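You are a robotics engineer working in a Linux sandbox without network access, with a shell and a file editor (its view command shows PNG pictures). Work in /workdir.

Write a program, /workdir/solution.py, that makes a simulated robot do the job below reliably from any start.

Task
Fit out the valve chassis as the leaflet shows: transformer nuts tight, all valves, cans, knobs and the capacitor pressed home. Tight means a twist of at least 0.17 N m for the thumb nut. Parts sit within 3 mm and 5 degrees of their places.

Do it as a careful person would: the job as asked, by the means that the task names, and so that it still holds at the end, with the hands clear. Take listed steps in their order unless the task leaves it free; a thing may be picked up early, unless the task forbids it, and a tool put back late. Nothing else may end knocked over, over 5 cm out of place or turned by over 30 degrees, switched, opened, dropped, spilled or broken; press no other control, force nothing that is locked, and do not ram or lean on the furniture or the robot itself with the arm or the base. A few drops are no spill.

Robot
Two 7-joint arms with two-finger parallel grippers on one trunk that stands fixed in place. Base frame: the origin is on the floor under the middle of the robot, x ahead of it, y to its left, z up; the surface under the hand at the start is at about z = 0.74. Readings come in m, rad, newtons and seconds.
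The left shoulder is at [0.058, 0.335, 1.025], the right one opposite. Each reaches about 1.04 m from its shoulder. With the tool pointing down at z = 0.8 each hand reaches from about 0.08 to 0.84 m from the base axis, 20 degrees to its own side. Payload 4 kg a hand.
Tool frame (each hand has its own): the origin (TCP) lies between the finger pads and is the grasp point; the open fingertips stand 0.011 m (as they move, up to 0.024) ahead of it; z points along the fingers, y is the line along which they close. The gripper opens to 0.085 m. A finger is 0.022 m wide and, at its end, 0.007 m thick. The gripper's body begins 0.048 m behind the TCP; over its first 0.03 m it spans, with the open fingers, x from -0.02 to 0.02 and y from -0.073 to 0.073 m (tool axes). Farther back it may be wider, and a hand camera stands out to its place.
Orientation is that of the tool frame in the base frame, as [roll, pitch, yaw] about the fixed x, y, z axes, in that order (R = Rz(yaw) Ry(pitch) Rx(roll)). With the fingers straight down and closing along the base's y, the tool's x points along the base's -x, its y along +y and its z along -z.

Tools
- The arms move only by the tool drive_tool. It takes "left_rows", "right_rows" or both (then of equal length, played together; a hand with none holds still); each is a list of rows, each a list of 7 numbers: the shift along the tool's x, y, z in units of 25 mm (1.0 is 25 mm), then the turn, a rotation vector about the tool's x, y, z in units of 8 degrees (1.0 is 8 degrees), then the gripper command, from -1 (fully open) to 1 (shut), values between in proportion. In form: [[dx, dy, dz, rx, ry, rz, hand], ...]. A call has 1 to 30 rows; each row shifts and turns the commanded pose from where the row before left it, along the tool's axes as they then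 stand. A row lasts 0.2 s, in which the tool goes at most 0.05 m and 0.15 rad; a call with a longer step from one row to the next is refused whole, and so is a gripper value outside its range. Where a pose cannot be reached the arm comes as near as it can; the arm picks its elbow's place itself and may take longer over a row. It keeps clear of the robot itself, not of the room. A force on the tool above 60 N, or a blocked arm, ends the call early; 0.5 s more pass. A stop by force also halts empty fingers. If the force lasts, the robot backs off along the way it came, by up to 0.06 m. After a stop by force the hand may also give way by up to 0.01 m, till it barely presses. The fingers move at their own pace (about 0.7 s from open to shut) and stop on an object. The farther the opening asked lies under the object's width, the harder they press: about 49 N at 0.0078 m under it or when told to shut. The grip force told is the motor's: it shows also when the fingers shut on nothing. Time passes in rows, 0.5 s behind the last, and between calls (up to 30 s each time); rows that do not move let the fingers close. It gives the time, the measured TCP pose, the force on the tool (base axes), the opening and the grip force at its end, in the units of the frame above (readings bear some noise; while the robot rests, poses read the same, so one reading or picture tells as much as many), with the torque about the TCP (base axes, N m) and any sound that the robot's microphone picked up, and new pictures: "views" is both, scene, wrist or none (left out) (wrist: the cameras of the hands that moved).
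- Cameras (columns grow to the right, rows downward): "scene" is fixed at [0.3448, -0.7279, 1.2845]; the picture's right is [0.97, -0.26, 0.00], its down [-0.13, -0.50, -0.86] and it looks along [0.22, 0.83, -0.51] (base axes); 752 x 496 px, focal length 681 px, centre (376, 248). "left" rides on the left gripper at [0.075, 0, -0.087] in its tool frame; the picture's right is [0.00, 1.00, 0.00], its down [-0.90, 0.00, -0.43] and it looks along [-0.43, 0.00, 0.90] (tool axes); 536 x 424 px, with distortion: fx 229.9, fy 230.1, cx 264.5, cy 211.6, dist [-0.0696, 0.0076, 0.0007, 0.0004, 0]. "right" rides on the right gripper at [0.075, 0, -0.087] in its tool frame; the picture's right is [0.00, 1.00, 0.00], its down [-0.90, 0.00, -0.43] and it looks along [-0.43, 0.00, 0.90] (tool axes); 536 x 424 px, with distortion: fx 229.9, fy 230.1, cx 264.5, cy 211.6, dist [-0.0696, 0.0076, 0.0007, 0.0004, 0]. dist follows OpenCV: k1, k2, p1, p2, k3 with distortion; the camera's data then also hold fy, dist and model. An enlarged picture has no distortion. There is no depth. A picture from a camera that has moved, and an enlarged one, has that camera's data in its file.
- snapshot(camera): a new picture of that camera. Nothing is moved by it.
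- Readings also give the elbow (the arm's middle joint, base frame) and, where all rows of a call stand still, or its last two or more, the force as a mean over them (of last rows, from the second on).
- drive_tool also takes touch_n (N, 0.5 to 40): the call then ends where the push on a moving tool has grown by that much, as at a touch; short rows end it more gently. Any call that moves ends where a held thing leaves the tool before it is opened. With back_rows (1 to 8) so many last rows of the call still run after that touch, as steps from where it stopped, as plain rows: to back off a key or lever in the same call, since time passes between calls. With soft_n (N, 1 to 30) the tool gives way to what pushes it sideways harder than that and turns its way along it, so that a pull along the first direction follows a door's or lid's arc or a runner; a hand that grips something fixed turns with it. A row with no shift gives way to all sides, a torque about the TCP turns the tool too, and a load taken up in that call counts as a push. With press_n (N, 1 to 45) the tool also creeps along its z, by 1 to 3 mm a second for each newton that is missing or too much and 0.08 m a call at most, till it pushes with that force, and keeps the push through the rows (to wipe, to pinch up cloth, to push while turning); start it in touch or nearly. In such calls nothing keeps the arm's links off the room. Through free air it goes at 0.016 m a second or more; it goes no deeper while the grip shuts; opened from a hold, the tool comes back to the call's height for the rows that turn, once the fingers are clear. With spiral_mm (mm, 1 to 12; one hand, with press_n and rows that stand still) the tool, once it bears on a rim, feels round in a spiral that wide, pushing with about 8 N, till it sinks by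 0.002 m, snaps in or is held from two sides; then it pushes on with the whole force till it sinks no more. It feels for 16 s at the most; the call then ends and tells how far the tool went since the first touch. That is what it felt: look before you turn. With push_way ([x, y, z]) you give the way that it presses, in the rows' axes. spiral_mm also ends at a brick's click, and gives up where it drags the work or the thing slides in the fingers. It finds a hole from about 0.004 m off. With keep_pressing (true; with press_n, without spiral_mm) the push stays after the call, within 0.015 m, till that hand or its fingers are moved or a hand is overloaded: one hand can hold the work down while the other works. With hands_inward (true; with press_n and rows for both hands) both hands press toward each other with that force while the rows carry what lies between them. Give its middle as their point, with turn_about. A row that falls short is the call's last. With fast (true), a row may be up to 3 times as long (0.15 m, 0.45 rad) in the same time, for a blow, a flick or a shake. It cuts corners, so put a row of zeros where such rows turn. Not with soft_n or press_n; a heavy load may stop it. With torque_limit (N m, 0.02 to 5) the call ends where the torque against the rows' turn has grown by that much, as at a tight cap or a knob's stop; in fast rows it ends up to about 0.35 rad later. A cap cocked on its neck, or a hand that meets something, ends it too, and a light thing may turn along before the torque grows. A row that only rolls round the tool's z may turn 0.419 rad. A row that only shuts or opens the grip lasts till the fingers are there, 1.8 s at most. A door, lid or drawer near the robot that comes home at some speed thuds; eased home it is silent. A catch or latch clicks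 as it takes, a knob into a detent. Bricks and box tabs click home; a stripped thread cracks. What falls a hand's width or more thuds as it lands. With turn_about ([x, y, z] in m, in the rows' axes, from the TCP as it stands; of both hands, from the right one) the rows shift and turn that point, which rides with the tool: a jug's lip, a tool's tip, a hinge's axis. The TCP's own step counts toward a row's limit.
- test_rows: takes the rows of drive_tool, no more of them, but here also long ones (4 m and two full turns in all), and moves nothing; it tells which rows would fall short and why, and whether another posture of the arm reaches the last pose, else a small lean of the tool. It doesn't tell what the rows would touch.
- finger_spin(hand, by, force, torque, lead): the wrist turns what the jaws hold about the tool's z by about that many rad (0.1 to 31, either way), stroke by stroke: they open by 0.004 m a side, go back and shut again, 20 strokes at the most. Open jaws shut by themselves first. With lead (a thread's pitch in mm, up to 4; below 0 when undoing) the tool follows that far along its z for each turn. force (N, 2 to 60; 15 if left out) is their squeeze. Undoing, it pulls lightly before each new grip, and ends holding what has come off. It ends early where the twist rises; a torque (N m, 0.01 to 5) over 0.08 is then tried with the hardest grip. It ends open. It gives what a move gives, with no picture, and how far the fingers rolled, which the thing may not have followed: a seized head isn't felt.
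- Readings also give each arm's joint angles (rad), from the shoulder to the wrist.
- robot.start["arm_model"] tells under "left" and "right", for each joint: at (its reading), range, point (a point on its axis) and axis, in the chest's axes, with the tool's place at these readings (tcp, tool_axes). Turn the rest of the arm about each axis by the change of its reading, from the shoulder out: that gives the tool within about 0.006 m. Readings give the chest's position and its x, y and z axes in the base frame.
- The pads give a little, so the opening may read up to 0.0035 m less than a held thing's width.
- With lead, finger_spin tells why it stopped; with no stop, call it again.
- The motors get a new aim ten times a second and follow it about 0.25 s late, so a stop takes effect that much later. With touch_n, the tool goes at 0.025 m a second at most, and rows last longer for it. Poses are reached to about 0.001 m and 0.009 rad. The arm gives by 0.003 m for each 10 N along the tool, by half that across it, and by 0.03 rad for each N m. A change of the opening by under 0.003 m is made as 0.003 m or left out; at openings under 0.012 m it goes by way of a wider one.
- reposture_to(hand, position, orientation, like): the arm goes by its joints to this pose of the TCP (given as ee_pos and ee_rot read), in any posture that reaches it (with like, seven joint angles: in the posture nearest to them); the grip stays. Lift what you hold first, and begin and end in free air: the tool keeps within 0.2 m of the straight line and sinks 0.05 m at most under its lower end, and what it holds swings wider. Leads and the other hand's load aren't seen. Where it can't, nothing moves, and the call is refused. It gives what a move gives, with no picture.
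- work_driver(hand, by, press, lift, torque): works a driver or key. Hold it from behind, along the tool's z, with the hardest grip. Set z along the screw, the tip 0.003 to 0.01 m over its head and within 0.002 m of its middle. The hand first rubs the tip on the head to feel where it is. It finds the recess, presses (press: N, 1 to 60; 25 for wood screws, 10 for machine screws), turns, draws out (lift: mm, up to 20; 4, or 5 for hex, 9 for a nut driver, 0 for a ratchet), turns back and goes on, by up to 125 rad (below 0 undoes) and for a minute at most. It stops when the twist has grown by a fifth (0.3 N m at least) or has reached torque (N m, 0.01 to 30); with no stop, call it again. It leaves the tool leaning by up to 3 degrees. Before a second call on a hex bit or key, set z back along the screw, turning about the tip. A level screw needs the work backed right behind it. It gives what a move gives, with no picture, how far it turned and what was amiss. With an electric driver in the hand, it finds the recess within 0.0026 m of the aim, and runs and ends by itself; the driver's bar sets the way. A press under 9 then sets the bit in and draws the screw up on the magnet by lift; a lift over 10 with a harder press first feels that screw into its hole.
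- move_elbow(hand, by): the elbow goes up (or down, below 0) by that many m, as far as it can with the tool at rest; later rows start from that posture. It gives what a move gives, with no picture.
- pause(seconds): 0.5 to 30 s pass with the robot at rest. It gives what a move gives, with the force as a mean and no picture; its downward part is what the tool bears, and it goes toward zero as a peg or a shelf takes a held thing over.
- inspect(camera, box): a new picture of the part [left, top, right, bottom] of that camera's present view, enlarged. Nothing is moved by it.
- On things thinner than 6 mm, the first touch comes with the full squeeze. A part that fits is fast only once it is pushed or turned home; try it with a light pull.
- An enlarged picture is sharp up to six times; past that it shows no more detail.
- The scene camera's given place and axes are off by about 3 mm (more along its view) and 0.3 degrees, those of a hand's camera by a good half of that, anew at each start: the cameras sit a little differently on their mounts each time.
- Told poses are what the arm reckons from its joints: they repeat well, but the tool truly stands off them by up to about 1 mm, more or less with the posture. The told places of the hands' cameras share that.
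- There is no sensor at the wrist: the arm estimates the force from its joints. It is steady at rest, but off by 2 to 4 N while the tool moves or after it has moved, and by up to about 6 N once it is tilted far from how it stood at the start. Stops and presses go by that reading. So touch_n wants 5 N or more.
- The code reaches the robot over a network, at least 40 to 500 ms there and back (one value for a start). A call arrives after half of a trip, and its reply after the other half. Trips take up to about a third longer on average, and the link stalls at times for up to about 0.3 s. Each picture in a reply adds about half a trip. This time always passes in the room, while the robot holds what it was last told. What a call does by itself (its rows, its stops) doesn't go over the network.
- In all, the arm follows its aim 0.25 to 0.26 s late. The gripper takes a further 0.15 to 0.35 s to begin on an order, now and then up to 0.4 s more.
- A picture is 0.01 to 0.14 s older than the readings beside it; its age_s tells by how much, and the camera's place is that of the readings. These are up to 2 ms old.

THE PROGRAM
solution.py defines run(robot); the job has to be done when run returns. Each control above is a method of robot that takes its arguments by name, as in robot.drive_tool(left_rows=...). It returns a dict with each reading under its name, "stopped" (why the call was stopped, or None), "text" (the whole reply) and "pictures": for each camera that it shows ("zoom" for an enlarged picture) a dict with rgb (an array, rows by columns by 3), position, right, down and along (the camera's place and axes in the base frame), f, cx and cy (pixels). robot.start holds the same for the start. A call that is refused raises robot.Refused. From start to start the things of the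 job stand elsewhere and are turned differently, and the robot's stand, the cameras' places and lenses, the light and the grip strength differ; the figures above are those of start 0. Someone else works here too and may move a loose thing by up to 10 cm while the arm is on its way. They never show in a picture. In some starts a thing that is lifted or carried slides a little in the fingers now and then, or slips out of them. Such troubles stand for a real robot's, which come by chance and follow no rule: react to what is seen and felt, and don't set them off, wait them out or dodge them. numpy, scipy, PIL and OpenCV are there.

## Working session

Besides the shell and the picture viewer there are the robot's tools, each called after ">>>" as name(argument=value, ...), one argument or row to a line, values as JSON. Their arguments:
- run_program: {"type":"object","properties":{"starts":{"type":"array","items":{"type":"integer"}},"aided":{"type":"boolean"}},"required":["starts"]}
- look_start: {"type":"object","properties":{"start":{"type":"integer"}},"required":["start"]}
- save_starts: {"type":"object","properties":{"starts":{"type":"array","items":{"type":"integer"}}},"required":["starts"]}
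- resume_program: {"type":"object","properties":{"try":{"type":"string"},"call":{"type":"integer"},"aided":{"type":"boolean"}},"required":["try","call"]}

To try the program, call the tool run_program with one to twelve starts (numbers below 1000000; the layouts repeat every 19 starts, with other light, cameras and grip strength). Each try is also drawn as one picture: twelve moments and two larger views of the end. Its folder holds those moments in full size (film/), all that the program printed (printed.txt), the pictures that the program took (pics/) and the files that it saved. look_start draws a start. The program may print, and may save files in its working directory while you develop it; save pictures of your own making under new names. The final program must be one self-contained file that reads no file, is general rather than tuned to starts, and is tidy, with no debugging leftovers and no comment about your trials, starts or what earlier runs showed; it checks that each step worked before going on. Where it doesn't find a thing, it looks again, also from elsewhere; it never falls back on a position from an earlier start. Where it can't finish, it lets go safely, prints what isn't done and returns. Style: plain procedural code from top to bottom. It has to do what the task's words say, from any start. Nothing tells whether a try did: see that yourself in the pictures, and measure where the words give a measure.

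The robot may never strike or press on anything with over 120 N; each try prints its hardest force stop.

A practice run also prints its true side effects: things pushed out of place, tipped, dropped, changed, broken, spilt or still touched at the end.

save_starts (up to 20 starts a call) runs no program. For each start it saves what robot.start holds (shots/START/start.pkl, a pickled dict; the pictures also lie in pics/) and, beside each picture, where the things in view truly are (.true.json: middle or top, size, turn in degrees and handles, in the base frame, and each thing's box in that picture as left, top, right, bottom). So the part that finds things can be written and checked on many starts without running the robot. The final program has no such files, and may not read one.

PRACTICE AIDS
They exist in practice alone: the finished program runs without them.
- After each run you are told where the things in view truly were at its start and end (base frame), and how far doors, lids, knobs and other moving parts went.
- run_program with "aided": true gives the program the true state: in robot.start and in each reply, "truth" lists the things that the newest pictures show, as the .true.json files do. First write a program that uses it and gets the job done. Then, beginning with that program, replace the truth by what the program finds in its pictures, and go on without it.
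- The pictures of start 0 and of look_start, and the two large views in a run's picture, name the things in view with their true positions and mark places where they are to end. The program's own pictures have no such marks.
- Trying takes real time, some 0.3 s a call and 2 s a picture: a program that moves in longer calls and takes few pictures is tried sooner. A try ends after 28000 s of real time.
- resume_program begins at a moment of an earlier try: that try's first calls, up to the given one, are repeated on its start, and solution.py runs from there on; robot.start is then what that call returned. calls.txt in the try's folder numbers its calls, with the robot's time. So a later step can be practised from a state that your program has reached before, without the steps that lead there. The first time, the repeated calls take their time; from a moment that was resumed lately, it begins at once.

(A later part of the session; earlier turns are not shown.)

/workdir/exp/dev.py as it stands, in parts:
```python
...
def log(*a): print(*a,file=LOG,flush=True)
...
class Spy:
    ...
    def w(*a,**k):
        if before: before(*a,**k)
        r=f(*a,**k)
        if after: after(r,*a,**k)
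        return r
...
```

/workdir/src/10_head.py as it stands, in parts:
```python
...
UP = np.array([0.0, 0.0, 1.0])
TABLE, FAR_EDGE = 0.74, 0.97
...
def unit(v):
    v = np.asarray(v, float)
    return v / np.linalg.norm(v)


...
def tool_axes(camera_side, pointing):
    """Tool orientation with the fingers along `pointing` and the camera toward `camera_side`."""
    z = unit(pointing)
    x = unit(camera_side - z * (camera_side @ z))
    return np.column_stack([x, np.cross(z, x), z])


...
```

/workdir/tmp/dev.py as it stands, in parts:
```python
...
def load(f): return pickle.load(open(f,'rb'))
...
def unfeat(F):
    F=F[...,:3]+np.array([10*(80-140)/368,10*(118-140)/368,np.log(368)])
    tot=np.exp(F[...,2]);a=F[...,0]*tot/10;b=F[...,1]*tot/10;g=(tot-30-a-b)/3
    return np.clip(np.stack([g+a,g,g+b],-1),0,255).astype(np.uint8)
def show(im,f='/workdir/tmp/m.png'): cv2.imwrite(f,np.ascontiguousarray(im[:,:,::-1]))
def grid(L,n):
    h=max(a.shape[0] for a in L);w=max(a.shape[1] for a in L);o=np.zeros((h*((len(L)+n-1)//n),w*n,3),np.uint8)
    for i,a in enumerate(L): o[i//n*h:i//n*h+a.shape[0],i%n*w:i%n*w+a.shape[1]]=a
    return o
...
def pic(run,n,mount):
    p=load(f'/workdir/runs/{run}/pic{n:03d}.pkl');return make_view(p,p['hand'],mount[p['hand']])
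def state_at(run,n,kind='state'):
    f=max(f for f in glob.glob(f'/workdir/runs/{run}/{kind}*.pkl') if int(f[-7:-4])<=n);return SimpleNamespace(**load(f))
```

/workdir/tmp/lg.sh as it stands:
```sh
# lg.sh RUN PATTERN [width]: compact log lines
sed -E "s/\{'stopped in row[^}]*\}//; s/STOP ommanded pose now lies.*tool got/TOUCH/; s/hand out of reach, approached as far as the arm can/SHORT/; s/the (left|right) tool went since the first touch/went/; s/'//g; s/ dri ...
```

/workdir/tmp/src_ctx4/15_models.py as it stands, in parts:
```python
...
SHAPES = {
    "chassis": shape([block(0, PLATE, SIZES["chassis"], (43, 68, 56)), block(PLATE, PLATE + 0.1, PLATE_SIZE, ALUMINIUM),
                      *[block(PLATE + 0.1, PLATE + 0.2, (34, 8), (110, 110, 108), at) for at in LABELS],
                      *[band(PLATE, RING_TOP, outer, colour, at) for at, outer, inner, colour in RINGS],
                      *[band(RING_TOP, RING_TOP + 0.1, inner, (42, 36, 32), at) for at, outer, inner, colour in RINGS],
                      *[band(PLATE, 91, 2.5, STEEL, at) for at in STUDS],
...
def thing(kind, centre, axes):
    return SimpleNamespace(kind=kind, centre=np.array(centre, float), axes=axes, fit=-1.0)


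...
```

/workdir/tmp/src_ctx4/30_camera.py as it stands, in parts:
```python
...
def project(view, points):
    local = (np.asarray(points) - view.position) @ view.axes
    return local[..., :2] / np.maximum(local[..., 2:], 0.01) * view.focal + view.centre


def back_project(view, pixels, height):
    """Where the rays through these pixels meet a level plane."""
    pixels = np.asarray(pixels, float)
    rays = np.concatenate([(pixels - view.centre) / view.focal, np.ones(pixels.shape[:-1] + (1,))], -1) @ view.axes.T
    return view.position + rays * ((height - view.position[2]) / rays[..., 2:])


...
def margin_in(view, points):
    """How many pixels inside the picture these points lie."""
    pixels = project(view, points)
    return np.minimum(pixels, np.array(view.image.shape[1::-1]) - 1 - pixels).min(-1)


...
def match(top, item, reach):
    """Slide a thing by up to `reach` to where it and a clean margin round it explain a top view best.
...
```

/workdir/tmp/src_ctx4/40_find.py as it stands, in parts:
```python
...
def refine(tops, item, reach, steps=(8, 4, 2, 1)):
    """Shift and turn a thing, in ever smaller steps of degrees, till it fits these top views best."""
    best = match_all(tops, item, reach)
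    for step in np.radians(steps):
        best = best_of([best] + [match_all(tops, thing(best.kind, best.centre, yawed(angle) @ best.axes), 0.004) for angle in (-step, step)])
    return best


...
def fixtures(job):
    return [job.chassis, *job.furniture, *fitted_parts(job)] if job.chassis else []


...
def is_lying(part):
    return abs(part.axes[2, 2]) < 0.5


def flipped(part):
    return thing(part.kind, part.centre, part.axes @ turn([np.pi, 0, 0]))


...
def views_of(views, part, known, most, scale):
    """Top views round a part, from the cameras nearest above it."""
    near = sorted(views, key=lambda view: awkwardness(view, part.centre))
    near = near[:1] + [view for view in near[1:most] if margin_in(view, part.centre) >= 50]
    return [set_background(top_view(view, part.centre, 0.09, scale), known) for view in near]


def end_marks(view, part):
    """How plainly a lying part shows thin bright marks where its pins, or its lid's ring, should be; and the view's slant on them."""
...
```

>>> run_program(
  starts=[38,41,43,44],
)

```text
start 38: the program ran to its end; ended at 497 s after 288 calls; force stops 0; side effects: none; picture: runs/016_start38/film.png
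truly, at the start (base frame, m): valve chassis middle [0.501, 0.113, 0.785], turned -25.0 degrees; mains transformer middle [0.465, 0.385, 0.758], turned 105.0 degrees; small valve middle [0.691, -0.149, 0.749], turned -67.0 degrees; small valve middle [0.557, -0.062, 0.749], turned -121.0 degrees; small valve middle [0.492, -0.157, 0.749], turned 144.0 degrees; tall valve middle [0.636, -0.053, 0.751], turned 53.0 degrees; tall valve middle [0.769, 0.176, 0.751], turned -60.0 degrees; tall valve middle [0.749, -0.289, 0.751], turned 79.0 degrees; large valve middle [0.707, -0.202, 0.755], turned -34.0 degrees; copper coil can middle [0.594, 0.305, 0.753], turned -7.0 degrees; copper coil can middle [0.527, 0.346, 0.753], turned -176.0 degrees; smoothing capacitor middle [0.688, 0.335, 0.755], turned 72.0 degrees; screening can middle [0.755, -0.054, 0.753], turned 115.0 degrees; screening can middle [0.824, -0.148, 0.753], turned -110.0 degrees; screening can middle [0.724, 0.049, 0.753], turned 45.0 degrees; control knob middle [0.821, 0.428, 0.749], turned -37.0 degrees
truly, at the end (base frame, m): valve chassis middle [0.501, 0.113, 0.785], turned -25.0 degrees; mains transformer middle [0.465, 0.385, 0.758], turned 105.0 degrees; small valve middle [0.691, -0.149, 0.749], turned -67.0 degrees; small valve middle [0.536, 0.095, 0.813], turned -119.0 degrees; small valve middle [0.464, 0.128, 0.813], turned 163.0 degrees; tall valve middle [0.636, -0.053, 0.751], turned 53.0 degrees; tall valve middle [0.77, 0.176, 0.751], turned -60.0 degrees; tall valve middle [0.541, 0.152, 0.824], turned -92.0 degrees; large valve middle [0.707, -0.202, 0.755], turned -34.0 degrees; copper coil can middle [0.5, 0.112, 0.816], turned 94.0 degrees; copper coil can middle [0.527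, 0.346, 0.753], turned -176.0 degrees; smoothing capacitor middle [0.688, 0.335, 0.755], turned 72.0 degrees; screening can middle [0.464, 0.128, 0.816], turned 140.0 degrees; screening can middle [0.824, -0.148, 0.753], turned -110.0 degrees; screening can middle [0.43, -0.03, 0.769], turned -135.0 degrees; control knob middle [0.568, 0.019, 0.799], turned -48.0 degrees
Setback: the jaws did not close on a knob.
Setback: the screening can does not go over its valve.
Setback: the jaws did not close on a small valve.

start 41: the program ran to its end; ended at 558 s after 117 calls; force stops 0; side effects: none; picture: runs/016_start41/film.png
truly, at the start (base frame, m): valve chassis middle [0.647, -0.003, 0.785], turned -106.0 degrees; mains transformer middle [0.694, 0.471, 0.758], turned 85.0 degrees; small valve middle [0.789, -0.361, 0.749], turned 99.0 degrees; small valve middle [0.482, 0.009, 0.749], turned -173.0 degrees; small valve middle [0.72, -0.434, 0.749], turned 142.0 degrees; tall valve middle [0.506, -0.183, 0.751], turned -16.0 degrees; tall valve middle [0.75, -0.474, 0.751], turned -149.0 degrees; tall valve middle [0.75, -0.326, 0.751], turned -118.0 degrees; large valve middle [0.814, -0.461, 0.755], turned -124.0 degrees; copper coil can middle [0.715, 0.395, 0.753], turned 64.0 degrees; copper coil can middle [0.392, 0.246, 0.753], turned 61.0 degrees; smoothing capacitor middle [0.609, 0.183, 0.756], turned -66.0 degrees; screening can middle [0.447, -0.332, 0.753], turned -64.0 degrees; screening can middle [0.75, -0.225, 0.753], turned 78.0 degrees; screening can middle [0.527, -0.504, 0.753], turned -41.0 degrees; control knob middle [0.478, 0.264, 0.749], turned 0.0 degrees
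truly, at the end (base frame, m): valve chassis middle [0.647, -0.003, 0.785], turned -105.0 degrees; mains transformer middle [0.7, 0.094, 0.804], turned 75.0 degrees; small valve middle [0.789, -0.361, 0.749], turned 99.0 degrees; small valve middle [0.482, 0.009, 0.749], turned -173.0 degrees; small valve middle [0.72, -0.434, 0.749], turned 142.0 degrees; tall valve middle [0.506, -0.183, 0.751], turned -16.0 degrees; tall valve middle [0.75, -0.474, 0.751], turned -149.0 degrees; tall valve middle [0.75, -0.326, 0.751], turned -118.0 degrees; large valve middle [0.814, -0.461, 0.755], turned -124.0 degrees; copper coil can middle [0.715, 0.395, 0.753], turned 64.0 degrees; copper coil can middle [0.392, 0.246, 0.753], turned 61.0 degrees; smoothing capacitor middle [0.623, 0.116, 0.82], turned 43.0 degrees; screening can middle [0.447, -0.332, 0.753], turned -64.0 degrees; screening can middle [0.75, -0.225, 0.753], turned 78.0 degrees; screening can middle [0.527, -0.504, 0.753], turned -41.0 degrees; control knob middle [0.478, 0.264, 0.749], turned 0.0 degrees

start 43: the program ran to its end; ended at 521 s after 334 calls; force stops 0; side effects: none; picture: runs/016_start43/film.png
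truly, at the start (base frame, m): valve chassis middle [0.499, 0.186, 0.785], turned 80.0 degrees; mains transformer middle [0.722, 0.63, 0.758], turned -38.0 degrees; small valve middle [0.57, -0.307, 0.749], turned 157.0 degrees; small valve middle [0.67, 0.072, 0.749], turned 130.0 degrees; small valve middle [0.652, 0.012, 0.749], turned 66.0 degrees; tall valve middle [0.492, -0.013, 0.751], turned -88.0 degrees; tall valve middle [0.726, 0.161, 0.751], turned 36.0 degrees; tall valve middle [0.831, -0.216, 0.751], turned 46.0 degrees; large valve middle [0.83, -0.292, 0.755], turned -40.0 degrees; copper coil can middle [0.645, 0.129, 0.753], turned 31.0 degrees; copper coil can middle [0.68, 0.461, 0.753], turned -177.0 degrees; smoothing capacitor middle [0.665, 0.539, 0.755], turned -23.0 degrees; screening can middle [0.353, -0.038, 0.753], turned -18.0 degrees; screening can middle [0.655, -0.369, 0.753], turned 81.0 degrees; screening can middle [0.767, -0.038, 0.753], turned 63.0 degrees; control knob middle [0.651, 0.222, 0.749], turned -141.0 degrees
truly, at the end (base frame, m): valve chassis middle [0.499, 0.186, 0.785], turned 80.0 degrees; mains transformer middle [0.722, 0.63, 0.758], turned -38.0 degrees; small valve middle [0.57, -0.307, 0.749], turned 157.0 degrees; small valve middle [0.67, 0.072, 0.749], turned 130.0 degrees; small valve middle [0.652, 0.012, 0.749], turned 66.0 degrees; tall valve middle [0.492, -0.013, 0.751], turned -88.0 degrees; tall valve middle [0.726, 0.161, 0.751], turned 36.0 degrees; tall valve middle [0.831, -0.216, 0.751], turned 46.0 degrees; large valve middle [0.377, 0.175, 0.774], turned -66.0 degrees; copper coil can middle [0.645, 0.129, 0.753], turned 31.0 degrees; copper coil can middle [0.501, 0.186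, 0.816], turned 143.0 degrees; smoothing capacitor middle [0.665, 0.539, 0.755], turned -23.0 degrees; screening can middle [0.353, -0.038, 0.753], turned -18.0 degrees; screening can middle [0.655, -0.369, 0.753], turned 81.0 degrees; screening can middle [0.767, -0.038, 0.753], turned 63.0 degrees; control knob middle [0.651, 0.222, 0.749], turned -141.0 degrees
Setback: the large valve does not snap in.
Setback: there is no room for the fingers round the large valve.
Setback: the large valve is no longer where it was.
Setback: there is no room for the fingers round the large valve.
Setback: there is no room for the fingers round the large valve.
Setback: the large valve is no longer where it was.
Setback: there is no room for the fingers round the large valve.
Setback: there is no room for the fingers round the large valve.
Not done: large valve.
Not done: knob.
Not done: capacitor.
Not done: small valve.
Not done: screening can.

start 44: the program ran to its end; ended at 360 s after 180 calls; force stops 0; side effects: none; picture: runs/016_start44/film.png
truly, at the start (base frame, m): valve chassis middle [0.519, 0.024, 0.785], turned -3.0 degrees; mains transformer middle [0.846, 0.338, 0.758], turned 90.0 degrees; small valve middle [0.659, -0.169, 0.749], turned 101.0 degrees; small valve middle [0.477, -0.116, 0.749], turned -175.0 degrees; small valve middle [0.495, -0.217, 0.749], turned -42.0 degrees; tall valve middle [0.593, -0.461, 0.751], turned 32.0 degrees; tall valve middle [0.699, -0.427, 0.751], turned -139.0 degrees; tall valve middle [0.495, -0.27, 0.751], turned 145.0 degrees; large valve middle [0.769, -0.176, 0.755], turned 27.0 degrees; copper coil can middle [0.514, 0.315, 0.753], turned 88.0 degrees; copper coil can middle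 [0.485, 0.185, 0.753], turned 57.0 degrees; smoothing capacitor middle [0.371, 0.236, 0.755], turned -135.0 degrees; screening can middle [0.831, -0.334, 0.753], turned -48.0 degrees; screening can middle [0.717, -0.306, 0.753], turned 161.0 degrees; screening can middle [0.738, -0.08, 0.753], turned 157.0 degrees; control knob middle [0.769, 0.009, 0.749], turned -29.0 degrees
truly, at the end (base frame, m): valve chassis middle [0.519, 0.023, 0.785], turned -3.0 degrees; mains transformer middle [0.846, 0.338, 0.758], turned 90.0 degrees; small valve middle [0.479, 0.023, 0.813], turned -100.0 degrees; small valve middle [0.477, -0.116, 0.749], turned -175.0 degrees; small valve middle [0.495, -0.217, 0.749], turned -42.0 degrees; tall valve middle [0.541, 0.074, 0.824], turned -100.0 degrees; tall valve middle [0.699, -0.427, 0.751], turned -139.0 degrees; tall valve middle [0.495, -0.27, 0.751], turned 145.0 degrees; large valve middle [0.483, 0.077, 0.832], turned -104.0 degrees; copper coil can middle [0.514, 0.315, 0.753], turned 88.0 degrees; copper coil can middle [0.598, 0.017, 0.816], turned -115.0 degrees; smoothing capacitor middle [0.408, -0.025, 0.82], turned -142.0 degrees; screening can middle [0.831, -0.334, 0.753], turned -48.0 degrees; screening can middle [0.479, 0.024, 0.816], turned -124.0 degrees; screening can middle [0.738, -0.08, 0.753], turned 157.0 degrees; control knob middle [0.769, 0.009, 0.749], turned -29.0 degrees
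```

```bash
cd /workdir; bash tmp/lg.sh 016_start38 'press|home|STEP|TROUBLE|close_on|before|after|TOUCH' 190 | sed -E 's/ w\.[0-9]+ g[0-9.]+ TOUCH/ T/' | head -75
```

```text
=== STEP 0 knob call 35 real 156
 before knob [.586 .5955 .7485] ax[0. 0. 1.] fit .88
 after knob [.5863 .5944 .7485] ax[0. 0. 1.] fit .88
40 79.7 close_on>set_grip 1 L [.5866 .5951 .7654] F[-.6, 1.2, .9] w.0257 g53.8 
 home [.4947 .053 .8144] chassis [.5007 .1133 .74] -25.17
46 87.6 lower 8 {touch_n: 6} L [.4952 .0531 .8169] F[-.8, 1.2, 2.5] T 
47 89.2 press>push 5 {press_n: 35.64} L [.4949 .0536 .8154] F[-2.6, 3.5, 36.7] w.0257 g53.3 {heard: snap}
=== STEP 1 knob call 49 real 241
 before knob [.8203 .4287 .7485] ax[0. 0. 1.] fit .88
 after knob [.8204 .4275 .7485] ax[0. 0. 1.] fit .88
54 101.7 close_on>set_grip 1 L [.816 .4274 .7657] F[.3, -.9, .9] w.0 g43.2 
55 103.1 close_on>let_go>set_grip 1 L [.816 .4274 .7656] F[.1, -1.0, 1.2] w.0359 g.1 
56 104.2 close_on 2 L [.8035 .425 .8144] F[-.5, .2, -.1] w.0359 g.0 
!!! TROUBLE the jaws did not close on a knob
=== STEP 1 knob call 83 real 340
 before knob [.8912 .4306 .7485] ax[0. 0. 1.] fit .82
 after knob [.8914 .4297 .7485] ax[0. 0. 1.] fit .82
88 151.7 close_on>set_grip 1 L [.8828 .4316 .7657] F[.8, .6, .3] w.0261 g54.1 
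91 158.9 put_aside 9 {touch_n: 7} L [.6961 .4877 .7658] F[-3.1, 1.4, 3.8] T 
 before knob [.7 .48 .7485] ax[-0. 0. 1.] fit -1.00
 after knob [.7005 .4806 .7485] ax[-0. 0. 1.] fit -1.00
98 169.5 close_on>set_grip 1 L [.701 .4809 .766] F[.2, .0, 2.5] w.0261 g53.9 
 home [.5673 .0191 .815] chassis [.5008 .1132 .74] -25.1
104 177.4 lower 8 {touch_n: 6} L [.5674 .0194 .8175] F[-1.6, 1.5, 2.5] T 
105 179.1 press>push 5 {press_n: 35.046} L [.5672 .0196 .8159] F[-3.1, 5.5, 33.9] w.0261 g53.6 {heard: snap}
=== STEP 2 small valve call 107 real 476
 before small valve [.4934 -.1559 .7495] ax[-.63 -.78 0.] fit .72
 after small valve [.492 -.1571 .7495] ax[-.63 -.78 0.] fit .72
112 192.2 close_on>set_grip 1 L [.502 -.1451 .7662] F[-1.2, 1.0, 1.0] w.0187 g53.8 
117 202.9 hand_over>close_on>set_grip 1 R [.5499 -.2172 .8376] F[1.2, .2, -2.6] w.0179 g53.8 
 home [.4646 .129 .8379] chassis [.5018 .114 .74] -25.05
125 216.5 lower 7 {touch_n: 6} R [.4645 .1282 .8458] F[-.7, -3.2, 1.4] T 
126 218.2 press>push 5 {press_n: 35.508} R [.4634 .1279 .8384] F[-2.2, -3.3, 29.9] w.0179 g53.9 {heard: snap}
=== STEP 3 screening can call 128 real 612
 before screening can [.7247 .05 .753] ax[.71 .71 0.] fit .74
 after screening can [.7258 .0499 .753] ax[.71 .71 0.] fit .74
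133 231.0 close_on>set_grip 1 R [.7154 .0391 .7675] F[-.1, -1.6, -1.1] w.025 g54.2 
137 24.8 hand_over>close_on>set_grip 1 L [.6095 -.1248 .839] F[-1.6, 2.3, 1.8] w.025 g53.7 
 home [.4637 .1286 .8474] chassis [.5011 .1134 .74] -25.0
144 25.8 lower 16 {touch_n: 6} L [.4637 .1295 .9002] F[-.9, .0, .2] T 
!!! TROUBLE the screening can does not go over its valve
147 256.3 free_hands>put_aside 9 {touch_n: 7} L [.4299 -.0297 .8021] F[-.9, 1.5, 1.8] T 
=== STEP 3 screening can call 176 real 850
 before screening can [.7559 -.0537 .753] ax[.43 -.9 -0.] fit .81
 after screening can [.7548 -.0532 .753] ax[.41 -.91 -0.] fit .81
181 306.2 close_on>set_grip 1 L [.7471 -.0345 .7671] F[-2.3, .7, 2.0] w.025 g54.1 
185 314.0 hand_over>close_on>set_grip 1 R [.6095 -.178 .8361] F[1.8, 1.7, -1.6] w.0254 g53.8 
 home [.4643 .1286 .8483] chassis [.5017 .1138 .74] -24.98
192 326.1 lower 16 {touch_n: 6} R [.464 .1287 .8531] F[-1.2, -2.5, -1.6] T 
193 327.7 press>push 5 {press_n: 35.442} R [.4634 .1274 .8465] F[.0, -1.3, 26.9] w.0254 g53.7 {heard: snap}
=== STEP 4 coil can call 195 real 1036
 before coil can [.5941 .3056 .753] ax[-.99 .13 -0.] fit .87
 after coil can [.5944 .3047 .753] ax[-.99 .13 -0.] fit .87
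200 341.6 close_on>set_grip 1 L [.6069 .3027 .7659] F[-1.4, 1.4, 1.7] w.0257 g54.1 
204 352.5 hand_over>close_on>set_grip 1 R [.6105 .2813 .8392] F[2.8, 1.1, -1.7] w.0261 g53.5 
 home [.5017 .1116 .8425] chassis [.5016 .1133 .74] -24.97
211 363.1 lower 7 {touch_n: 6} R [.5015 .1116 .844] F[.0, -.9, -1.3] T 
212 364.8 press>push 5 {press_n: 35.508} R [.5005 .1113 .8424] F[-2.4, -3.3, 32.1] w.0261 g54.4 {heard: snap}
=== STEP 5 tall valve call 214 real 1160
 before tall valve [.7506 -.289 .751] ax[-.97 .23 0.] fit .71
 after tall valve [.7495 -.2883 .751] ax[-.97 .23 0.] fit .71
219 381.4 close_on>set_grip 1 R [.764 -.2932 .7642] F[-.7, -1.7, 2.8] w.0215 g53.6 
223 39.9 hand_over>close_on>set_grip 1 L [.6116 -.233 .8366] F[-.9, 4.0, 2.1] w.0211 g53.7 
 home [.5428 .1513 .8476] chassis [.501 .1134 .74] -24.95
230 401.2 lower 7 {touch_n: 6} L [.5431 .1514 .8543] F[-1.1, 1.4, 2.2] T 
231 402.9 press>push 5 {press_n: 35.046} L [.5426 .1515 .8478] F[-.3, 1.7, 34.0] w.0207 g54.0 {heard: snap}
=== STEP 6 small valve call 233 real 1289
 before small valve [.7588 .1704 .7495] ax[.88 .48 0.] fit .66
 after small valve [.7582 .1694 .7495] ax[.87 .49 0.] fit .66
238 415.8 close_on>set_grip 1 L [.7606 .1705 .7675] F[.9, .6, 2.7] w.0218 g53.2 
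239 417.0 close_on>let_go>set_grip 1 L [.7606 .1705 .7675] F[.9, .7, 2.5] w.0293 g.0 
240 418.0 close_on 2 L [.7489 .1646 .8149] F[-.3, -.4, -1.4] w.0293 g.1 
!!! TROUBLE the jaws did not close on a small valve
=== STEP 6 small valve call 267 real 1446
 before small valve [.5581 -.0634 .7495] ax[.84 -.54 0.] fit .59
```

```bash
cd /workdir && f(){ bash tmp/lg.sh 016_start$1 "$2" ${3:-190} | sed -E 's/ w\.[0-9]+ g[0-9.]+ TOUCH/ T/'; }; echo 41; f 41 'push|home|STEP|TROUBLE|TOUCH|screw' 230| head -42; echo 43; f 43 'push|home|STEP|TROUBLE|TOUCH|on_top' 150 | head -70
```

```text
41
=== STEP 0 transformer call 35 real 152
 home [.6994 .0941 .8142] chassis [.6466 -.0034 .74] -105.24
46 86.4 seat_transformer>drop_over_stud>lower 14 {touch_n: 12} L [.6997 .0936 .8152] F[-1.7, -.7, -3.1] T 
=== STEP 1 nut call 48 real 231
 home [.6757 .1004 .8453] chassis [.6469 -.0037 .74] -105.37
58 101.1 screw_on_nut>drop_over_stud>lower 1 L [.6759 .0997 .8675] F[.4, .3, -.3] w.0245 g48.7 
59 102.7 screw_on_nut>drop_over_stud>lower 7 {touch_n: 6} L [.6753 .1005 .855] F[-2.3, .6, .3] T 
60 108.9 screw_on_nut>drop_over_stud>push 3 {press_n: 10, spiral_mm: 3} L [.6751 .1012 .8506] F[-.9, .8, -.1] w.0245 g48.2 STOP or is held from two sides; the commanded pose is now the measured one {went: [.0, .0006, -.0045], stop
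61 11.0 screw_on_nut>let_go>set_grip 1 L [.6752 .1011 .8507] F[.2, .3, -.4] w.0329 g.0 
62 111.2 screw_on_nut>withdraw 2 L [.6756 .1004 .8534] F[.2, 1.2, -1.5] w.0329 g.1 
63 111.9 screw_on_nut 1 L [.6748 .1015 .8545] F[.7, .8, .0] w.0329 g.1 
64 175.7 screw_on_nut finge 0 {by: 20, force: 15, torque: .25, lead: .8} L [.6754 .1006 .8529] F[1.1, -.5, .0] w.0369 g.1 {fingers rolled: 15.708, strokes: 6}
65 247.3 screw_on_nut finge 0 {by: 20, force: 15, torque: .25, lead: .8} L [.6755 .1012 .8506] F[.7, .0, -.5] w.036 g.0 {fingers rolled: 15.708, strokes: 6}
66 288.2 screw_on_nut finge 0 {by: 20, force: 15, torque: .25, lead: .8} L [.6757 .1011 .8502] F[.0, .0, .5] w.0353 g.2 STOP the twist at the wrist rose to the torque asked for {fingers rolled: 5.812, strokes: 4}
=== STEP 2 nut call 67 real 909
 home [.7256 .0872 .8456] chassis [.6469 -.0032 .74] -105.37
77 302.2 screw_on_nut>drop_over_stud>lower 1 L [.7258 .0875 .8691] F[.6, .6, 1.2] w.0248 g48.9 
78 304.2 screw_on_nut>drop_over_stud>lower 8 {touch_n: 6} L [.7252 .0873 .8513] F[.1, .3, -.8] T 
79 305.4 screw_on_nut>let_go>set_grip 1 L [.7253 .0873 .8514] F[.0, -.3, -.6] w.0332 g.0 
80 306.5 screw_on_nut>withdraw 2 L [.7251 .0873 .8545] F[.3, -.6, -.5] w.0335 g.1 
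81 307.3 screw_on_nut 1 L [.7253 .0872 .854] F[.9, -1.2, .4] w.0332 g.0 
82 37.1 screw_on_nut finge 0 {by: 20, force: 15, torque: .25, lead: .8} L [.7258 .0871 .8526] F[-.2, -.7, 1.4] w.0375 g.1 {fingers rolled: 15.359, strokes: 6}
83 429.9 screw_on_nut finge 0 {by: 20, force: 15, torque: .25, lead: .8} L [.727 .0869 .8507] F[.6, .5, -.7] w.0375 g.1 {fingers rolled: 12.566, strokes: 5}
84 495.7 screw_on_nut finge 0 {by: 20, force: 15, torque: .25, lead: .8} L [.7249 .0872 .8495] F[-.2, .4, -1.0] w.0372 g.1 STOP the twist at the wrist rose to the torque asked for {fingers rolled: 1.35, strokes: 6}
=== STEP 3 capacitor call 85 real 1610
93 514.4 put_aside 9 {touch_n: 7} L [.4905 .1208 .7602] F[.8, -1.1, .3] T 
 home [.6215 .116 .8495] chassis [.6467 -.0028 .74] -105.3
113 549.8 lower 7 {touch_n: 6} L [.6221 .1158 .8553] F[.2, -1.5, -.3] T 
114 551.4 press>push 5 {press_n: 32.274} L [.6216 .116 .8498] F[1.7, 1.0, 27.2] w.0304 g49.1 {heard: snap}
43
=== STEP 0 coil can call 35 real 143
 home [.5013 .185 .8419] chassis [.4995 .1855 .74] 79.45
52 10.7 lower 7 {touch_n: 6} R [.501 .1852 .842] F[-.4, 1.0, 1.1] T 
53 102.2 press>push 5 {press_n: 9.405} R [.5009 .1852 .8418] F[.2, 2.6, 8.8] w.026 g62.8 
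56 105.8 lower 7 {touch_n: 6} R [.5033 .1872 .8474] F[-1.5, -.6, 1.6] T 
57 107.4 press>push 5 {press_n: 9.51} R [.5029 .187 .8474] F[-.2, -.2, 9.2] w.026 g62.7 
60 111.0 lower 7 {touch_n: 6} R [.5002 .183 .8473] F[-1.0, .5, .4] T 
61 112.6 press>push 5 {press_n: 9.434999999999999} R [.4999 .1827 .8473] F[-.5, 1.1, 8.8] w.026 g62.5 
64 116.1 lower 7 {touch_n: 6} R [.5041 .1841 .8472] F[-.9, .1, 2.2] T 
65 117.7 press>push 5 {press_n: 9.405} R [.5038 .184 .8471] F[-.4, -.1, 9.3] w.026 g62.2 
68 121.7 lower 7 {touch_n: 6} R [.5004 .1854 .8416] F[-1.3, .3, 1.0] T 
69 123.3 press>push 5 {press_n: 9.48} R [.5001 .1851 .8415] F[.3, 1.0, 8.8] w.026 g62.8 
72 126.9 lower 7 {touch_n: 6} R [.5026 .183 .8473] F[-1.1, .7, .6] T 
73 128.5 press>push 5 {press_n: 9.48} R [.5025 .183 .8473] F[-2.7, -.9, 1.5] w.026 g62.3 
76 132.1 lower 7 {touch_n: 6} R [.5012 .1871 .8467] F[-1.1, -.1, .9] T 
77 133.7 press>push 5 {press_n: 9.39} R [.4999 .1854 .8414] F[-.8, -.7, 6.9] w.026 g63.5 
80 137.3 lower 7 {touch_n: 6} R [.501 .1857 .8447] F[-1.4, -.9, 1.3] T 
81 138.6 press_on_top>let_go>set_grip 1 R [.5013 .1869 .8447] F[-.6, -.1, 1.6] w.0341 g.0 
82 139.8 press_on_top>withdraw 3 R [.5009 .1875 .8749] F[-.3, -.5, -.1] w.0341 g.1 
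83 141.2 press_on_top>set_grip 1 R [.501 .1874 .8748] F[-.3, -.5, -.1] w.0 g47.5 
84 141.9 press_on_top>lower 1 R [.5012 .1874 .8813] F[-1.7, -.7, -.2] w.0 g47.5 
85 143.7 press_on_top>lower 6 {touch_n: 6} R [.5017 .1879 .8688] F[-.9, -.1, 1.5] T 
86 145.3 press_on_top>press>push 5 {press_n: 45} R [.501 .1871 .8669] F[.1, .0, 31.6] w.0 g53.2 {heard: snap}
=== STEP 1 large valve call 87 real 382
 home [.4394 .1584 .858] chassis [.4993 .1855 .74] 79.55
105 187.8 lower 7 {touch_n: 6} L [.4392 .1591 .8651] F[-.3, .2, 1.8] T 
106 189.4 press>push 5 {press_n: 9.344999999999999} L [.4393 .1596 .8625] F[-.1, .4, 9.2] w.0308 g62.1 
109 192.8 lower 7 {touch_n: 6} L [.4422 .1576 .8641] F[.2, 1.3, 2.2] T 
110 194.4 press>push 5 {press_n: 9.36} L [.4419 .1581 .8641] F[-.4, 1.6, 9.4] w.0308 g62.7 
113 197.9 lower 7 {touch_n: 6} L [.4386 .1594 .8633] F[.9, .6, 2.1] T 
114 199.5 press>push 5 {press_n: 9.39} L [.4383 .1592 .8624] F[1.9, 1.8, 9.5] w.0308 g62.8 
117 202.9 lower 7 {touch_n: 6} L [.4409 .1561 .8637] F[-1.8, -.2, 1.1] T 
118 204.5 press>push 5 {press_n: 9.42} L [.4405 .1564 .8636] F[-2.9, .7, 1.5] w.0308 g63.0 
121 208.0 lower 7 {touch_n: 6} L [.4391 .1598 .8636] F[-.6, -.4, 1.7] T 
122 209.6 press>push 5 {press_n: 9.39} L [.4391 .1599 .8623] F[-.9, -1.0, 8.4] w.0308 g61.9 
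125 212.9 lower 7 {touch_n: 6} L [.4376 .1571 .8638] F[-.8, .4, 1.6] T 
126 214.5 press>push 5 {press_n: 9.405} L [.4375 .1572 .8638] F[-.8, .7, 9.2] w.0308 g62.4 
129 217.9 lower 7 {touch_n: 6} L [.4394 .1593 .8642] F[-1.1, .7, 1.6] T 
130 219.6 press>push 5 {press_n: 9.465} L [.4396 .1592 .862] F[-3.2, .6, 11.0] w.0308 g62.9 
133 223.0 lower 7 {touch_n: 6} L [.4416 .1603 .864] F[-.1, 1.3, .8] T 
134 224.2 press_on_top>let_go>set_grip 1 L [.4416 .1603 .864] F[.0, 1.2, .3] w.0393 g.1 
135 225.4 press_on_top>withdraw 3 L [.4409 .1601 .9094] F[.3, -.2, .7] w.0393 g.0 
136 226.8 press_on_top>set_grip 1 L [.4409 .1602 .9091] F[.0, -.3, .6] w.0152 g.2 
137 227.6 press_on_top>lower 1 L [.444 .1587 .9129] F[-.2, -.3, -1.1] w.0152 g.0 
138 229.4 press_on_top>lower 6 {touch_n: 6} L [.4436 .1592 .8871] F[-.6, .1, .7] w.0152 g.1 
139 231.0 press_on_top>press>push 5 {press_n: 45} L [.4372 .1619 .8578] F[-.4, .0, 1.0] w.0152 g.1 
!!! TROUBLE the large valve does not snap in
=== STEP 1 large valve call 167 real 768
!!! TROUBLE there is no room for the fingers round the large valve
=== STEP 1 large valve call 194 real 903
!!! TROUBLE the large valve is no longer where it was
=== STEP 1 large valve call 223 real 1033
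!!! TROUBLE there is no room for the fingers round the large valve
=== STEP 1 large valve call 250 real 1153
!!! TROUBLE there is no room for the fingers round the large valve
=== STEP 1 large valve call 277 real 1278
!!! TROUBLE the large valve is no longer where it was
=== STEP 1 large valve call 306 real 1389
!!! TROUBLE there is no room for the fingers round the large valve
=== STEP 1 large valve call 333 real 1495
!!! TROUBLE there is no room for the fingers round the large valve
```

```bash
cd /workdir && f(){ bash tmp/lg.sh 016_start$1 "$2" ${3:-190} | sed -E 's/ w\.[0-9]+ g[0-9.]+ TOUCH/ T/'; }; f 44 'push|home|STEP|TROUBLE|lower.*TOUCH' 140| head -42
```

```text
=== STEP 0 knob call 35 real 159
 home [.5363 -.0316 .8167] chassis [.5204 .0225 .74] -3.21
46 91.8 lower 8 {touch_n: 6} L [.5362 -.032 .8189] F[.4, -.2, 2.1] T 
47 93.5 press>push 5 {press_n: 31.548} L [.5362 -.0319 .8176] F[-5.6, 3.8, 3.7] w.0256 g47.6 {heard: snap}
=== STEP 1 tall valve call 49 real 253
 home [.5427 .0751 .8459] chassis [.5208 .0237 .74] -3.13
65 128.5 lower 7 {touch_n: 6} L [.5431 .0752 .85] F[-.6, -.6, 1.3] T 
66 13.2 press>push 5 {press_n: 31.416000000000004} L [.5426 .0752 .8499] F[-5.8, 2.5, 32.1] w.0213 g47.8 
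69 134.3 lower 7 {touch_n: 6} L [.5444 .0731 .8499] F[-1.2, .5, 2.2] T 
70 136.0 press>push 5 {press_n: 31.548} L [.5449 .0728 .8498] F[-5.0, 4.4, 32.6] w.0213 g47.9 
73 14.1 lower 7 {touch_n: 6} L [.541 .0755 .8503] F[.3, -.4, 2.0] T 
74 141.8 press>push 5 {press_n: 31.944} L [.5401 .0758 .8429] F[-4.9, 2.1, 3.3] w.0213 g47.7 {heard: snap}
=== STEP 2 small valve call 76 real 390
 home [.4807 .0225 .8368] chassis [.5199 .0227 .74] -3.27
92 177.8 lower 7 {touch_n: 6} L [.4817 .022 .8428] F[.1, -1.3, 2.0] T 
93 179.5 press>push 5 {press_n: 31.68} L [.4812 .0221 .8427] F[-5.0, 3.0, 32.7] w.0181 g47.7 
96 183.4 lower 7 {touch_n: 6} L [.4816 .022 .8427] F[-.8, -.5, 3.2] T 
97 185.1 press>push 5 {press_n: 31.218} L [.481 .0225 .8363] F[-7.3, 5.8, 3.7] w.0184 g47.7 {heard: snap}
=== STEP 3 screening can call 99 real 518
 home [.4799 .023 .8437] chassis [.5197 .0229 .74] -3.29
116 226.8 lower 16 {touch_n: 6} L [.479 .0235 .8504] F[.6, .5, 3.4] T 
117 228.5 press>push 5 {press_n: 31.548} L [.4788 .0238 .8414] F[-3.7, 2.9, 24.7] w.0249 g48.2 {heard: snap}
=== STEP 4 large valve call 119 real 697
 home [.4853 .0768 .858] chassis [.5197 .0233 .74] -3.24
135 266.2 lower 7 {touch_n: 6} L [.485 .0778 .8649] F[-1.9, 2.1, 1.6] T 
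136 267.9 press>push 5 {press_n: 31.218} L [.4837 .0778 .8584] F[-5.9, 4.0, 3.4] w.0304 g47.9 {heard: snap}
=== STEP 5 coil can call 138 real 840
 home [.5998 .0171 .8407] chassis [.52 .0237 .74] -3.27
156 312.4 lower 7 {touch_n: 6} L [.5993 .017 .8453] F[-.8, -1.8, 1.3] T 
157 314.1 press>push 5 {press_n: 31.812000000000005} L [.5977 .0183 .8389] F[-6.7, 1.9, 29.2] w.0256 g47.2 {heard: snap}
=== STEP 6 capacitor call 159 real 1004
 home [.4068 -.0247 .8499] chassis [.5184 .0221 .74] -3.44
176 35.2 lower 7 {touch_n: 6} L [.4074 -.0241 .8558] F[-.1, -.3, .7] T 
177 351.9 press>push 5 {press_n: 31.284} L [.407 -.0231 .8507] F[-3.3, 4.2, 3.3] w.0308 g47.7 {heard: snap}
```

```bash
cd /workdir
cat tmp/dev.py | cut -c1-220; cat tmp/pics.py | cut -c1-200; grep -H "look_closely.*PIC" -A1 runs/01[46]*/log.txt | grep -B1 "after  screen" | grep PIC | cut -c1-90
```

```text
import sys,pickle,glob,time
import numpy as np
for f in sorted(glob.glob('/workdir/src/*.py')): exec(compile(open(f).read(),f,'exec'))
np.set_printoptions(suppress=True,linewidth=200,precision=4)
def load(f): return pickle.load(open(f,'rb'))
def survey_views(i):
    d=load(f'/workdir/data/survey{i}.pkl')
    return [make_view(p,p['hand'],np.zeros(6)) for p in d['pics']],d['truth']
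def unfeat(F):
    F=F[...,:3]+np.array([10*(80-140)/368,10*(118-140)/368,np.log(368)])
    tot=np.exp(F[...,2]);a=F[...,0]*tot/10;b=F[...,1]*tot/10;g=(tot-30-a-b)/3
    return np.clip(np.stack([g+a,g,g+b],-1),0,255).astype(np.uint8)
def show(im,f='/workdir/tmp/m.png'): cv2.imwrite(f,np.ascontiguousarray(im[:,:,::-1]))
def grid(L,n):
    h=max(a.shape[0] for a in L);w=max(a.shape[1] for a in L);o=np.zeros((h*((len(L)+n-1)//n),w*n,3),np.uint8)
    for i,a in enumerate(L): o[i//n*h:i//n*h+a.shape[0],i%n*w:i%n*w+a.shape[1]]=a
    return o
cv2.setNumThreads(1)
np.set_printoptions(legacy='1.25')
def pic(run,n,mount):
    p=load(f'/workdir/runs/{run}/pic{n:03d}.pkl');return make_view(p,p['hand'],mount[p['hand']])
def state_at(run,n,kind='state'):
    f=max(f for f in glob.glob(f'/workdir/runs/{run}/{kind}*.pkl') if int(f[-7:-4])<=n);return SimpleNamespace(**load(f))
import sys
exec(open('/workdir/tmp/dev.py').read())
# pics.py cols scale run:n ...
L=[]
for a in sys.argv[3:]:
    r,n=a.split(':');p=load(glob.glob(f'/workdir/runs/*{r}/pic{int(n):03d}.pkl')[-1]);im=cv2.resize(p['rgb'],None,fx=float(sys.argv[2]),fy=float(sys.argv[2]),interpolation=cv2.INTER_AREA)
    cv2.putText(im,a,(3,14),0,.5,(255,255,0),1);L.append(im)
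show(grid(L,int(sys.argv[1])))
runs/014_start29/log.txt:135 pick>look_closely>look PIC left
runs/014_start29/log.txt:155 pick>look_closely>look PIC left
runs/016_start38/log.txt:130 pick>look_closely>look PIC right
runs/016_start38/log.txt:178 pick>look_closely>look PIC left
runs/016_start44/log.txt:101 pick>look_closely>look PIC right
```

```bash
cd /workdir && cat > tmp/t1.py <<'EOF'
exec(open('/workdir/tmp/dev.py').read())
TI=load('/workdir/tmp/truthitems.pkl');L=[]
for run,n in [('014_start29',135),('014_start29',155),('016_start38',130),('016_start38',178),('016_start44',101)]:
    s=state_at(run,n);v=pic(run,n,s.mount);p=load(f'/workdir/runs/{run}/pic{n:03d}.pkl');lay=int(run.split('start')[1])%19
    c=max((q for q in TI[lay] if q.kind=='screening can'),key=lambda q:margin_in(v,q.centre));u=project(v,c.centre).astype(int)
    im=p['rgb'].copy();e=project(v,c.centre+c.axes[:,2]*.037).astype(int);cv2.circle(im,tuple(e.tolist()),3,(255,0,0),-1)
    im=np.pad(im,((150,150),(150,150),(0,0)))[u[1]+20:u[1]+280,u[0]+60:u[0]+240];im=cv2.resize((255*(im/255)**.7).astype(np.uint8),None,fx=1.6,fy=1.6,interpolation=cv2.INTER_CUBIC);L.append(im)
    print(run,n,c.centre,c.axes[:,2],unit(v.position-c.centre)@c.axes[:,2],np.linalg.norm(v.position-c.centre))
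show(grid(L,5))
EOF
python3 tmp/t1.py
```

```text
014_start29 135 [ 0.471 -0.102  0.753] [ 0.0523 -0.9986  0.    ] 0.36086011153620057 0.1766591294490934
014_start29 155 [0.731 0.153 0.753] [-0.2588  0.9659  0.    ] -0.455871996911675 0.18550045637795884
016_start38 130 [0.724 0.049 0.753] [-0.7071 -0.7071  0.    ] -0.12521764811028982 0.1858655895848854
016_start38 178 [ 0.755 -0.054  0.753] [ 0.4226 -0.9063  0.    ] -0.16965665614543812 0.1861134593798763
016_start44 101 [ 0.717 -0.306  0.753] [ 0.9455 -0.3256  0.    ] 0.3673806518917108 0.17652967259870897
```

View /workdir/tmp/m.png

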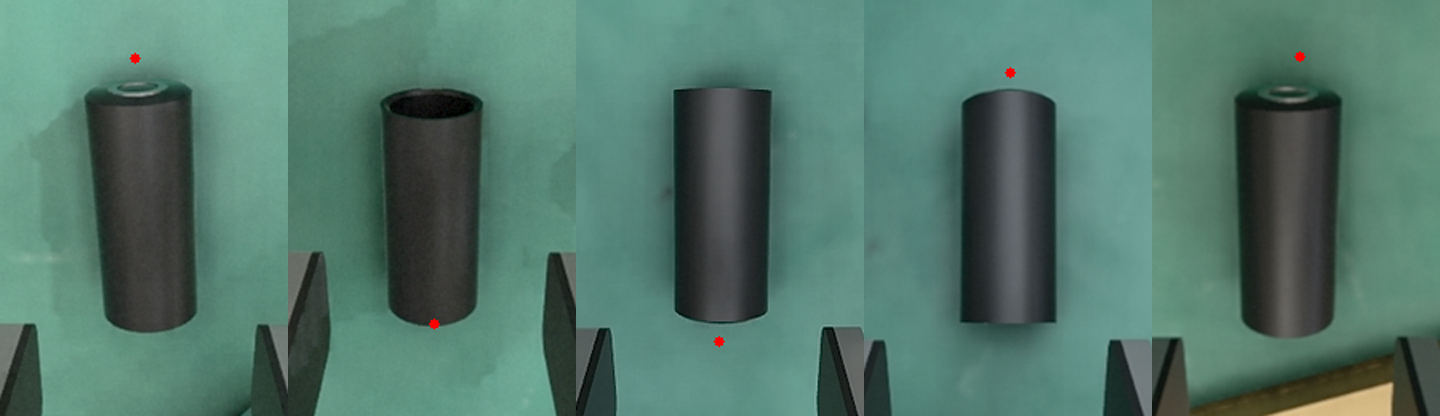

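```bash
cd /workdir && cat > tmp/hovers.py <<'EOF'
exec(open('/workdir/tmp/dev.py').read())
import re
TI=load('/workdir/tmp/truthitems.pkl')
def hovers(pat='0[1-9]*'):
    for f in sorted(glob.glob(f'/workdir/runs/{pat}/log.txt')):
        run=f.split('/')[-2];lines=open(f).read().split('\n');lay=int(run.split('start')[1])%19
        for i,l in enumerate(lines):
            m=re.match(r'  before (.*) \[(.*?)\] ax\[(.*?)\]',l)
            if not m: continue
            n=next((int(x.split()[0]) for x in lines[i+1:i+6] if 'PIC' in x),None)
            c=np.array(m[2].split(),float);q=min(TI[lay][1:],key=lambda q:np.linalg.norm(q.centre-c))
            if n is None or np.linalg.norm(q.centre-c)>.015: continue
            s=state_at(run,n);q=thing(q.kind,q.centre,q.axes)
            if is_lying(q): q.axes=tool_axes(UP,q.axes[:,2]*[1,1,0]);q.centre[2]=TABLE+SHAPES[q.kind].radius
            known=fixtures(s)+[o for o in s.loose if np.linalg.norm(o.centre-c)>.012]
            yield run,n,s,pic(run,n,s.mount),q,known,m[1]
EOF
cat > tmp/t2.py <<'EOF'
exec(open('/workdir/tmp/hovers.py').read())
for run,n,s,v,q,known,said in hovers():
    if not is_lying(q): continue
    tops=views_of([v],q,known,1,1500);a=refine(tops,q,.008,(3,1.5));b=refine(tops,flipped(a),.008,(1.5,))
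    alt={k:max(refine(tops,thing(k,back_project(v,project(v,w.centre),TABLE+SHAPES[k].radius),w.axes),.015,()).fit for w in (a,b)) for k in ('small valve','tall valve','large valve') if k!=q.kind and 'valve' in q.kind}
    print(run[:3],run[9:],n,q.kind[:5],said[:5],f'{a.fit:.2f} rev {b.fit:.2f}',*([np.round(end_marks(v,w),2) for w in (a,b)] if 'valve' not in q.kind else [{k[:3]:round(x,2) for k,x in alt.items()}]))
EOF
OMP_NUM_THREADS=1 python3 tmp/t2.py | sort -k4,4 -s
```

```text
016 41 87 capac capac 0.86 rev 0.85 [ 0.7  -0.19] [ 0.02 -0.23]
016 44 161 capac capac 0.92 rev 0.90 [ 0.17 -0.54] [0.02 0.2 ]
014 29 175 coil  coil  0.84 rev 0.84 [ 0.18 -0.48] [0.01 0.16]
016 38 197 coil  coil  0.82 rev 0.82 [1.45 0.33] [ 0.16 -0.59]
016 43 37 coil  coil  0.82 rev 0.83 [ 0.11 -0.47] [0.03 0.16]
016 44 140 coil  coil  0.81 rev 0.81 [1.34 0.35] [ 0.17 -0.6 ]
014 36 245 large large 0.79 rev 0.50 {'sma': 0.23, 'tal': 0.31}
016 43 89 large large 0.73 rev 0.42 {'sma': -0.22, 'tal': -0.12}
016 44 121 large large 0.72 rev 0.35 {'sma': -0.25, 'tal': -0.4}
014 29 135 scree scree 0.80 rev 0.81 [0.32 0.2 ] [ 0.1  -0.49]
014 29 155 scree scree 0.80 rev 0.74 [ 0.06 -0.57] [0.12 0.31]
016 38 130 scree scree 0.78 rev 0.77 [ 0.03 -0.27] [ 0.08 -0.04]
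016 38 178 scree scree 0.79 rev 0.78 [ 0.15 -0.31] [0.06 0.  ]
016 44 101 scree scree 0.73 rev 0.75 [0.16 0.21] [ 0.24 -0.51]
014 29 37 small small 0.73 rev 0.69 {'tal': 0.56, 'lar': 0.32}
014 29 57 small small 0.00 rev 0.05 {'tal': 0.08, 'lar': 0.2}
014 29 86 small small 0.09 rev 0.18 {'tal': 0.23, 'lar': 0.32}
014 36 37 small small 0.78 rev 0.65 {'tal': 0.45, 'lar': 0.23}
014 36 57 small small 0.70 rev 0.64 {'tal': 0.53, 'lar': 0.29}
014 36 215 small small 0.50 rev 0.45 {'tal': 0.43, 'lar': 0.35}
016 38 109 small small 0.71 rev 0.60 {'tal': 0.49, 'lar': 0.31}
016 38 269 small small 0.56 rev 0.48 {'tal': 0.35, 'lar': 0.27}
016 44 78 small small 0.71 rev 0.62 {'tal': 0.5, 'lar': 0.29}
016 38 216 tall  tall  0.70 rev 0.62 {'sma': 0.53, 'lar': 0.41}
016 38 235 tall  small 0.62 rev 0.58 {'sma': 0.62, 'lar': 0.48}
016 44 51 tall  tall  0.60 rev 0.63 {'sma': 0.55, 'lar': 0.46}
```

```bash
cd /workdir && cat > tmp/t3.py <<'EOF'
exec(open('/workdir/tmp/hovers.py').read())
L=[]
for run,n,s,v,q,known,said in hovers():
    if not is_lying(q) or q.kind=='screening can' or n in(57,86) and '29' in run: continue
    a=refine(views_of([v],q,known,1,1500),q,.008,(3,1.5));z=a.axes[:,2];x=np.cross(UP,z)
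    P=a.centre+np.linspace(.052,-.052,330)[:,None,None]*z+np.linspace(-.022,.022,140)[:,None]*x
    u=project(v,P).astype(np.float32);im=unfeat(cv2.remap(v.image,u[...,0],u[...,1],cv2.INTER_CUBIC)).copy()
    cv2.putText(im,f'{run[9:]}:{n}',(2,12),0,.4,(255,255,0),1);L.append((q.kind,im))
show(grid([b for a,b in sorted(L,key=lambda t:t[0])],10))
EOF
OMP_NUM_THREADS=1 python3 tmp/t3.py
```

```text
(no output)
```

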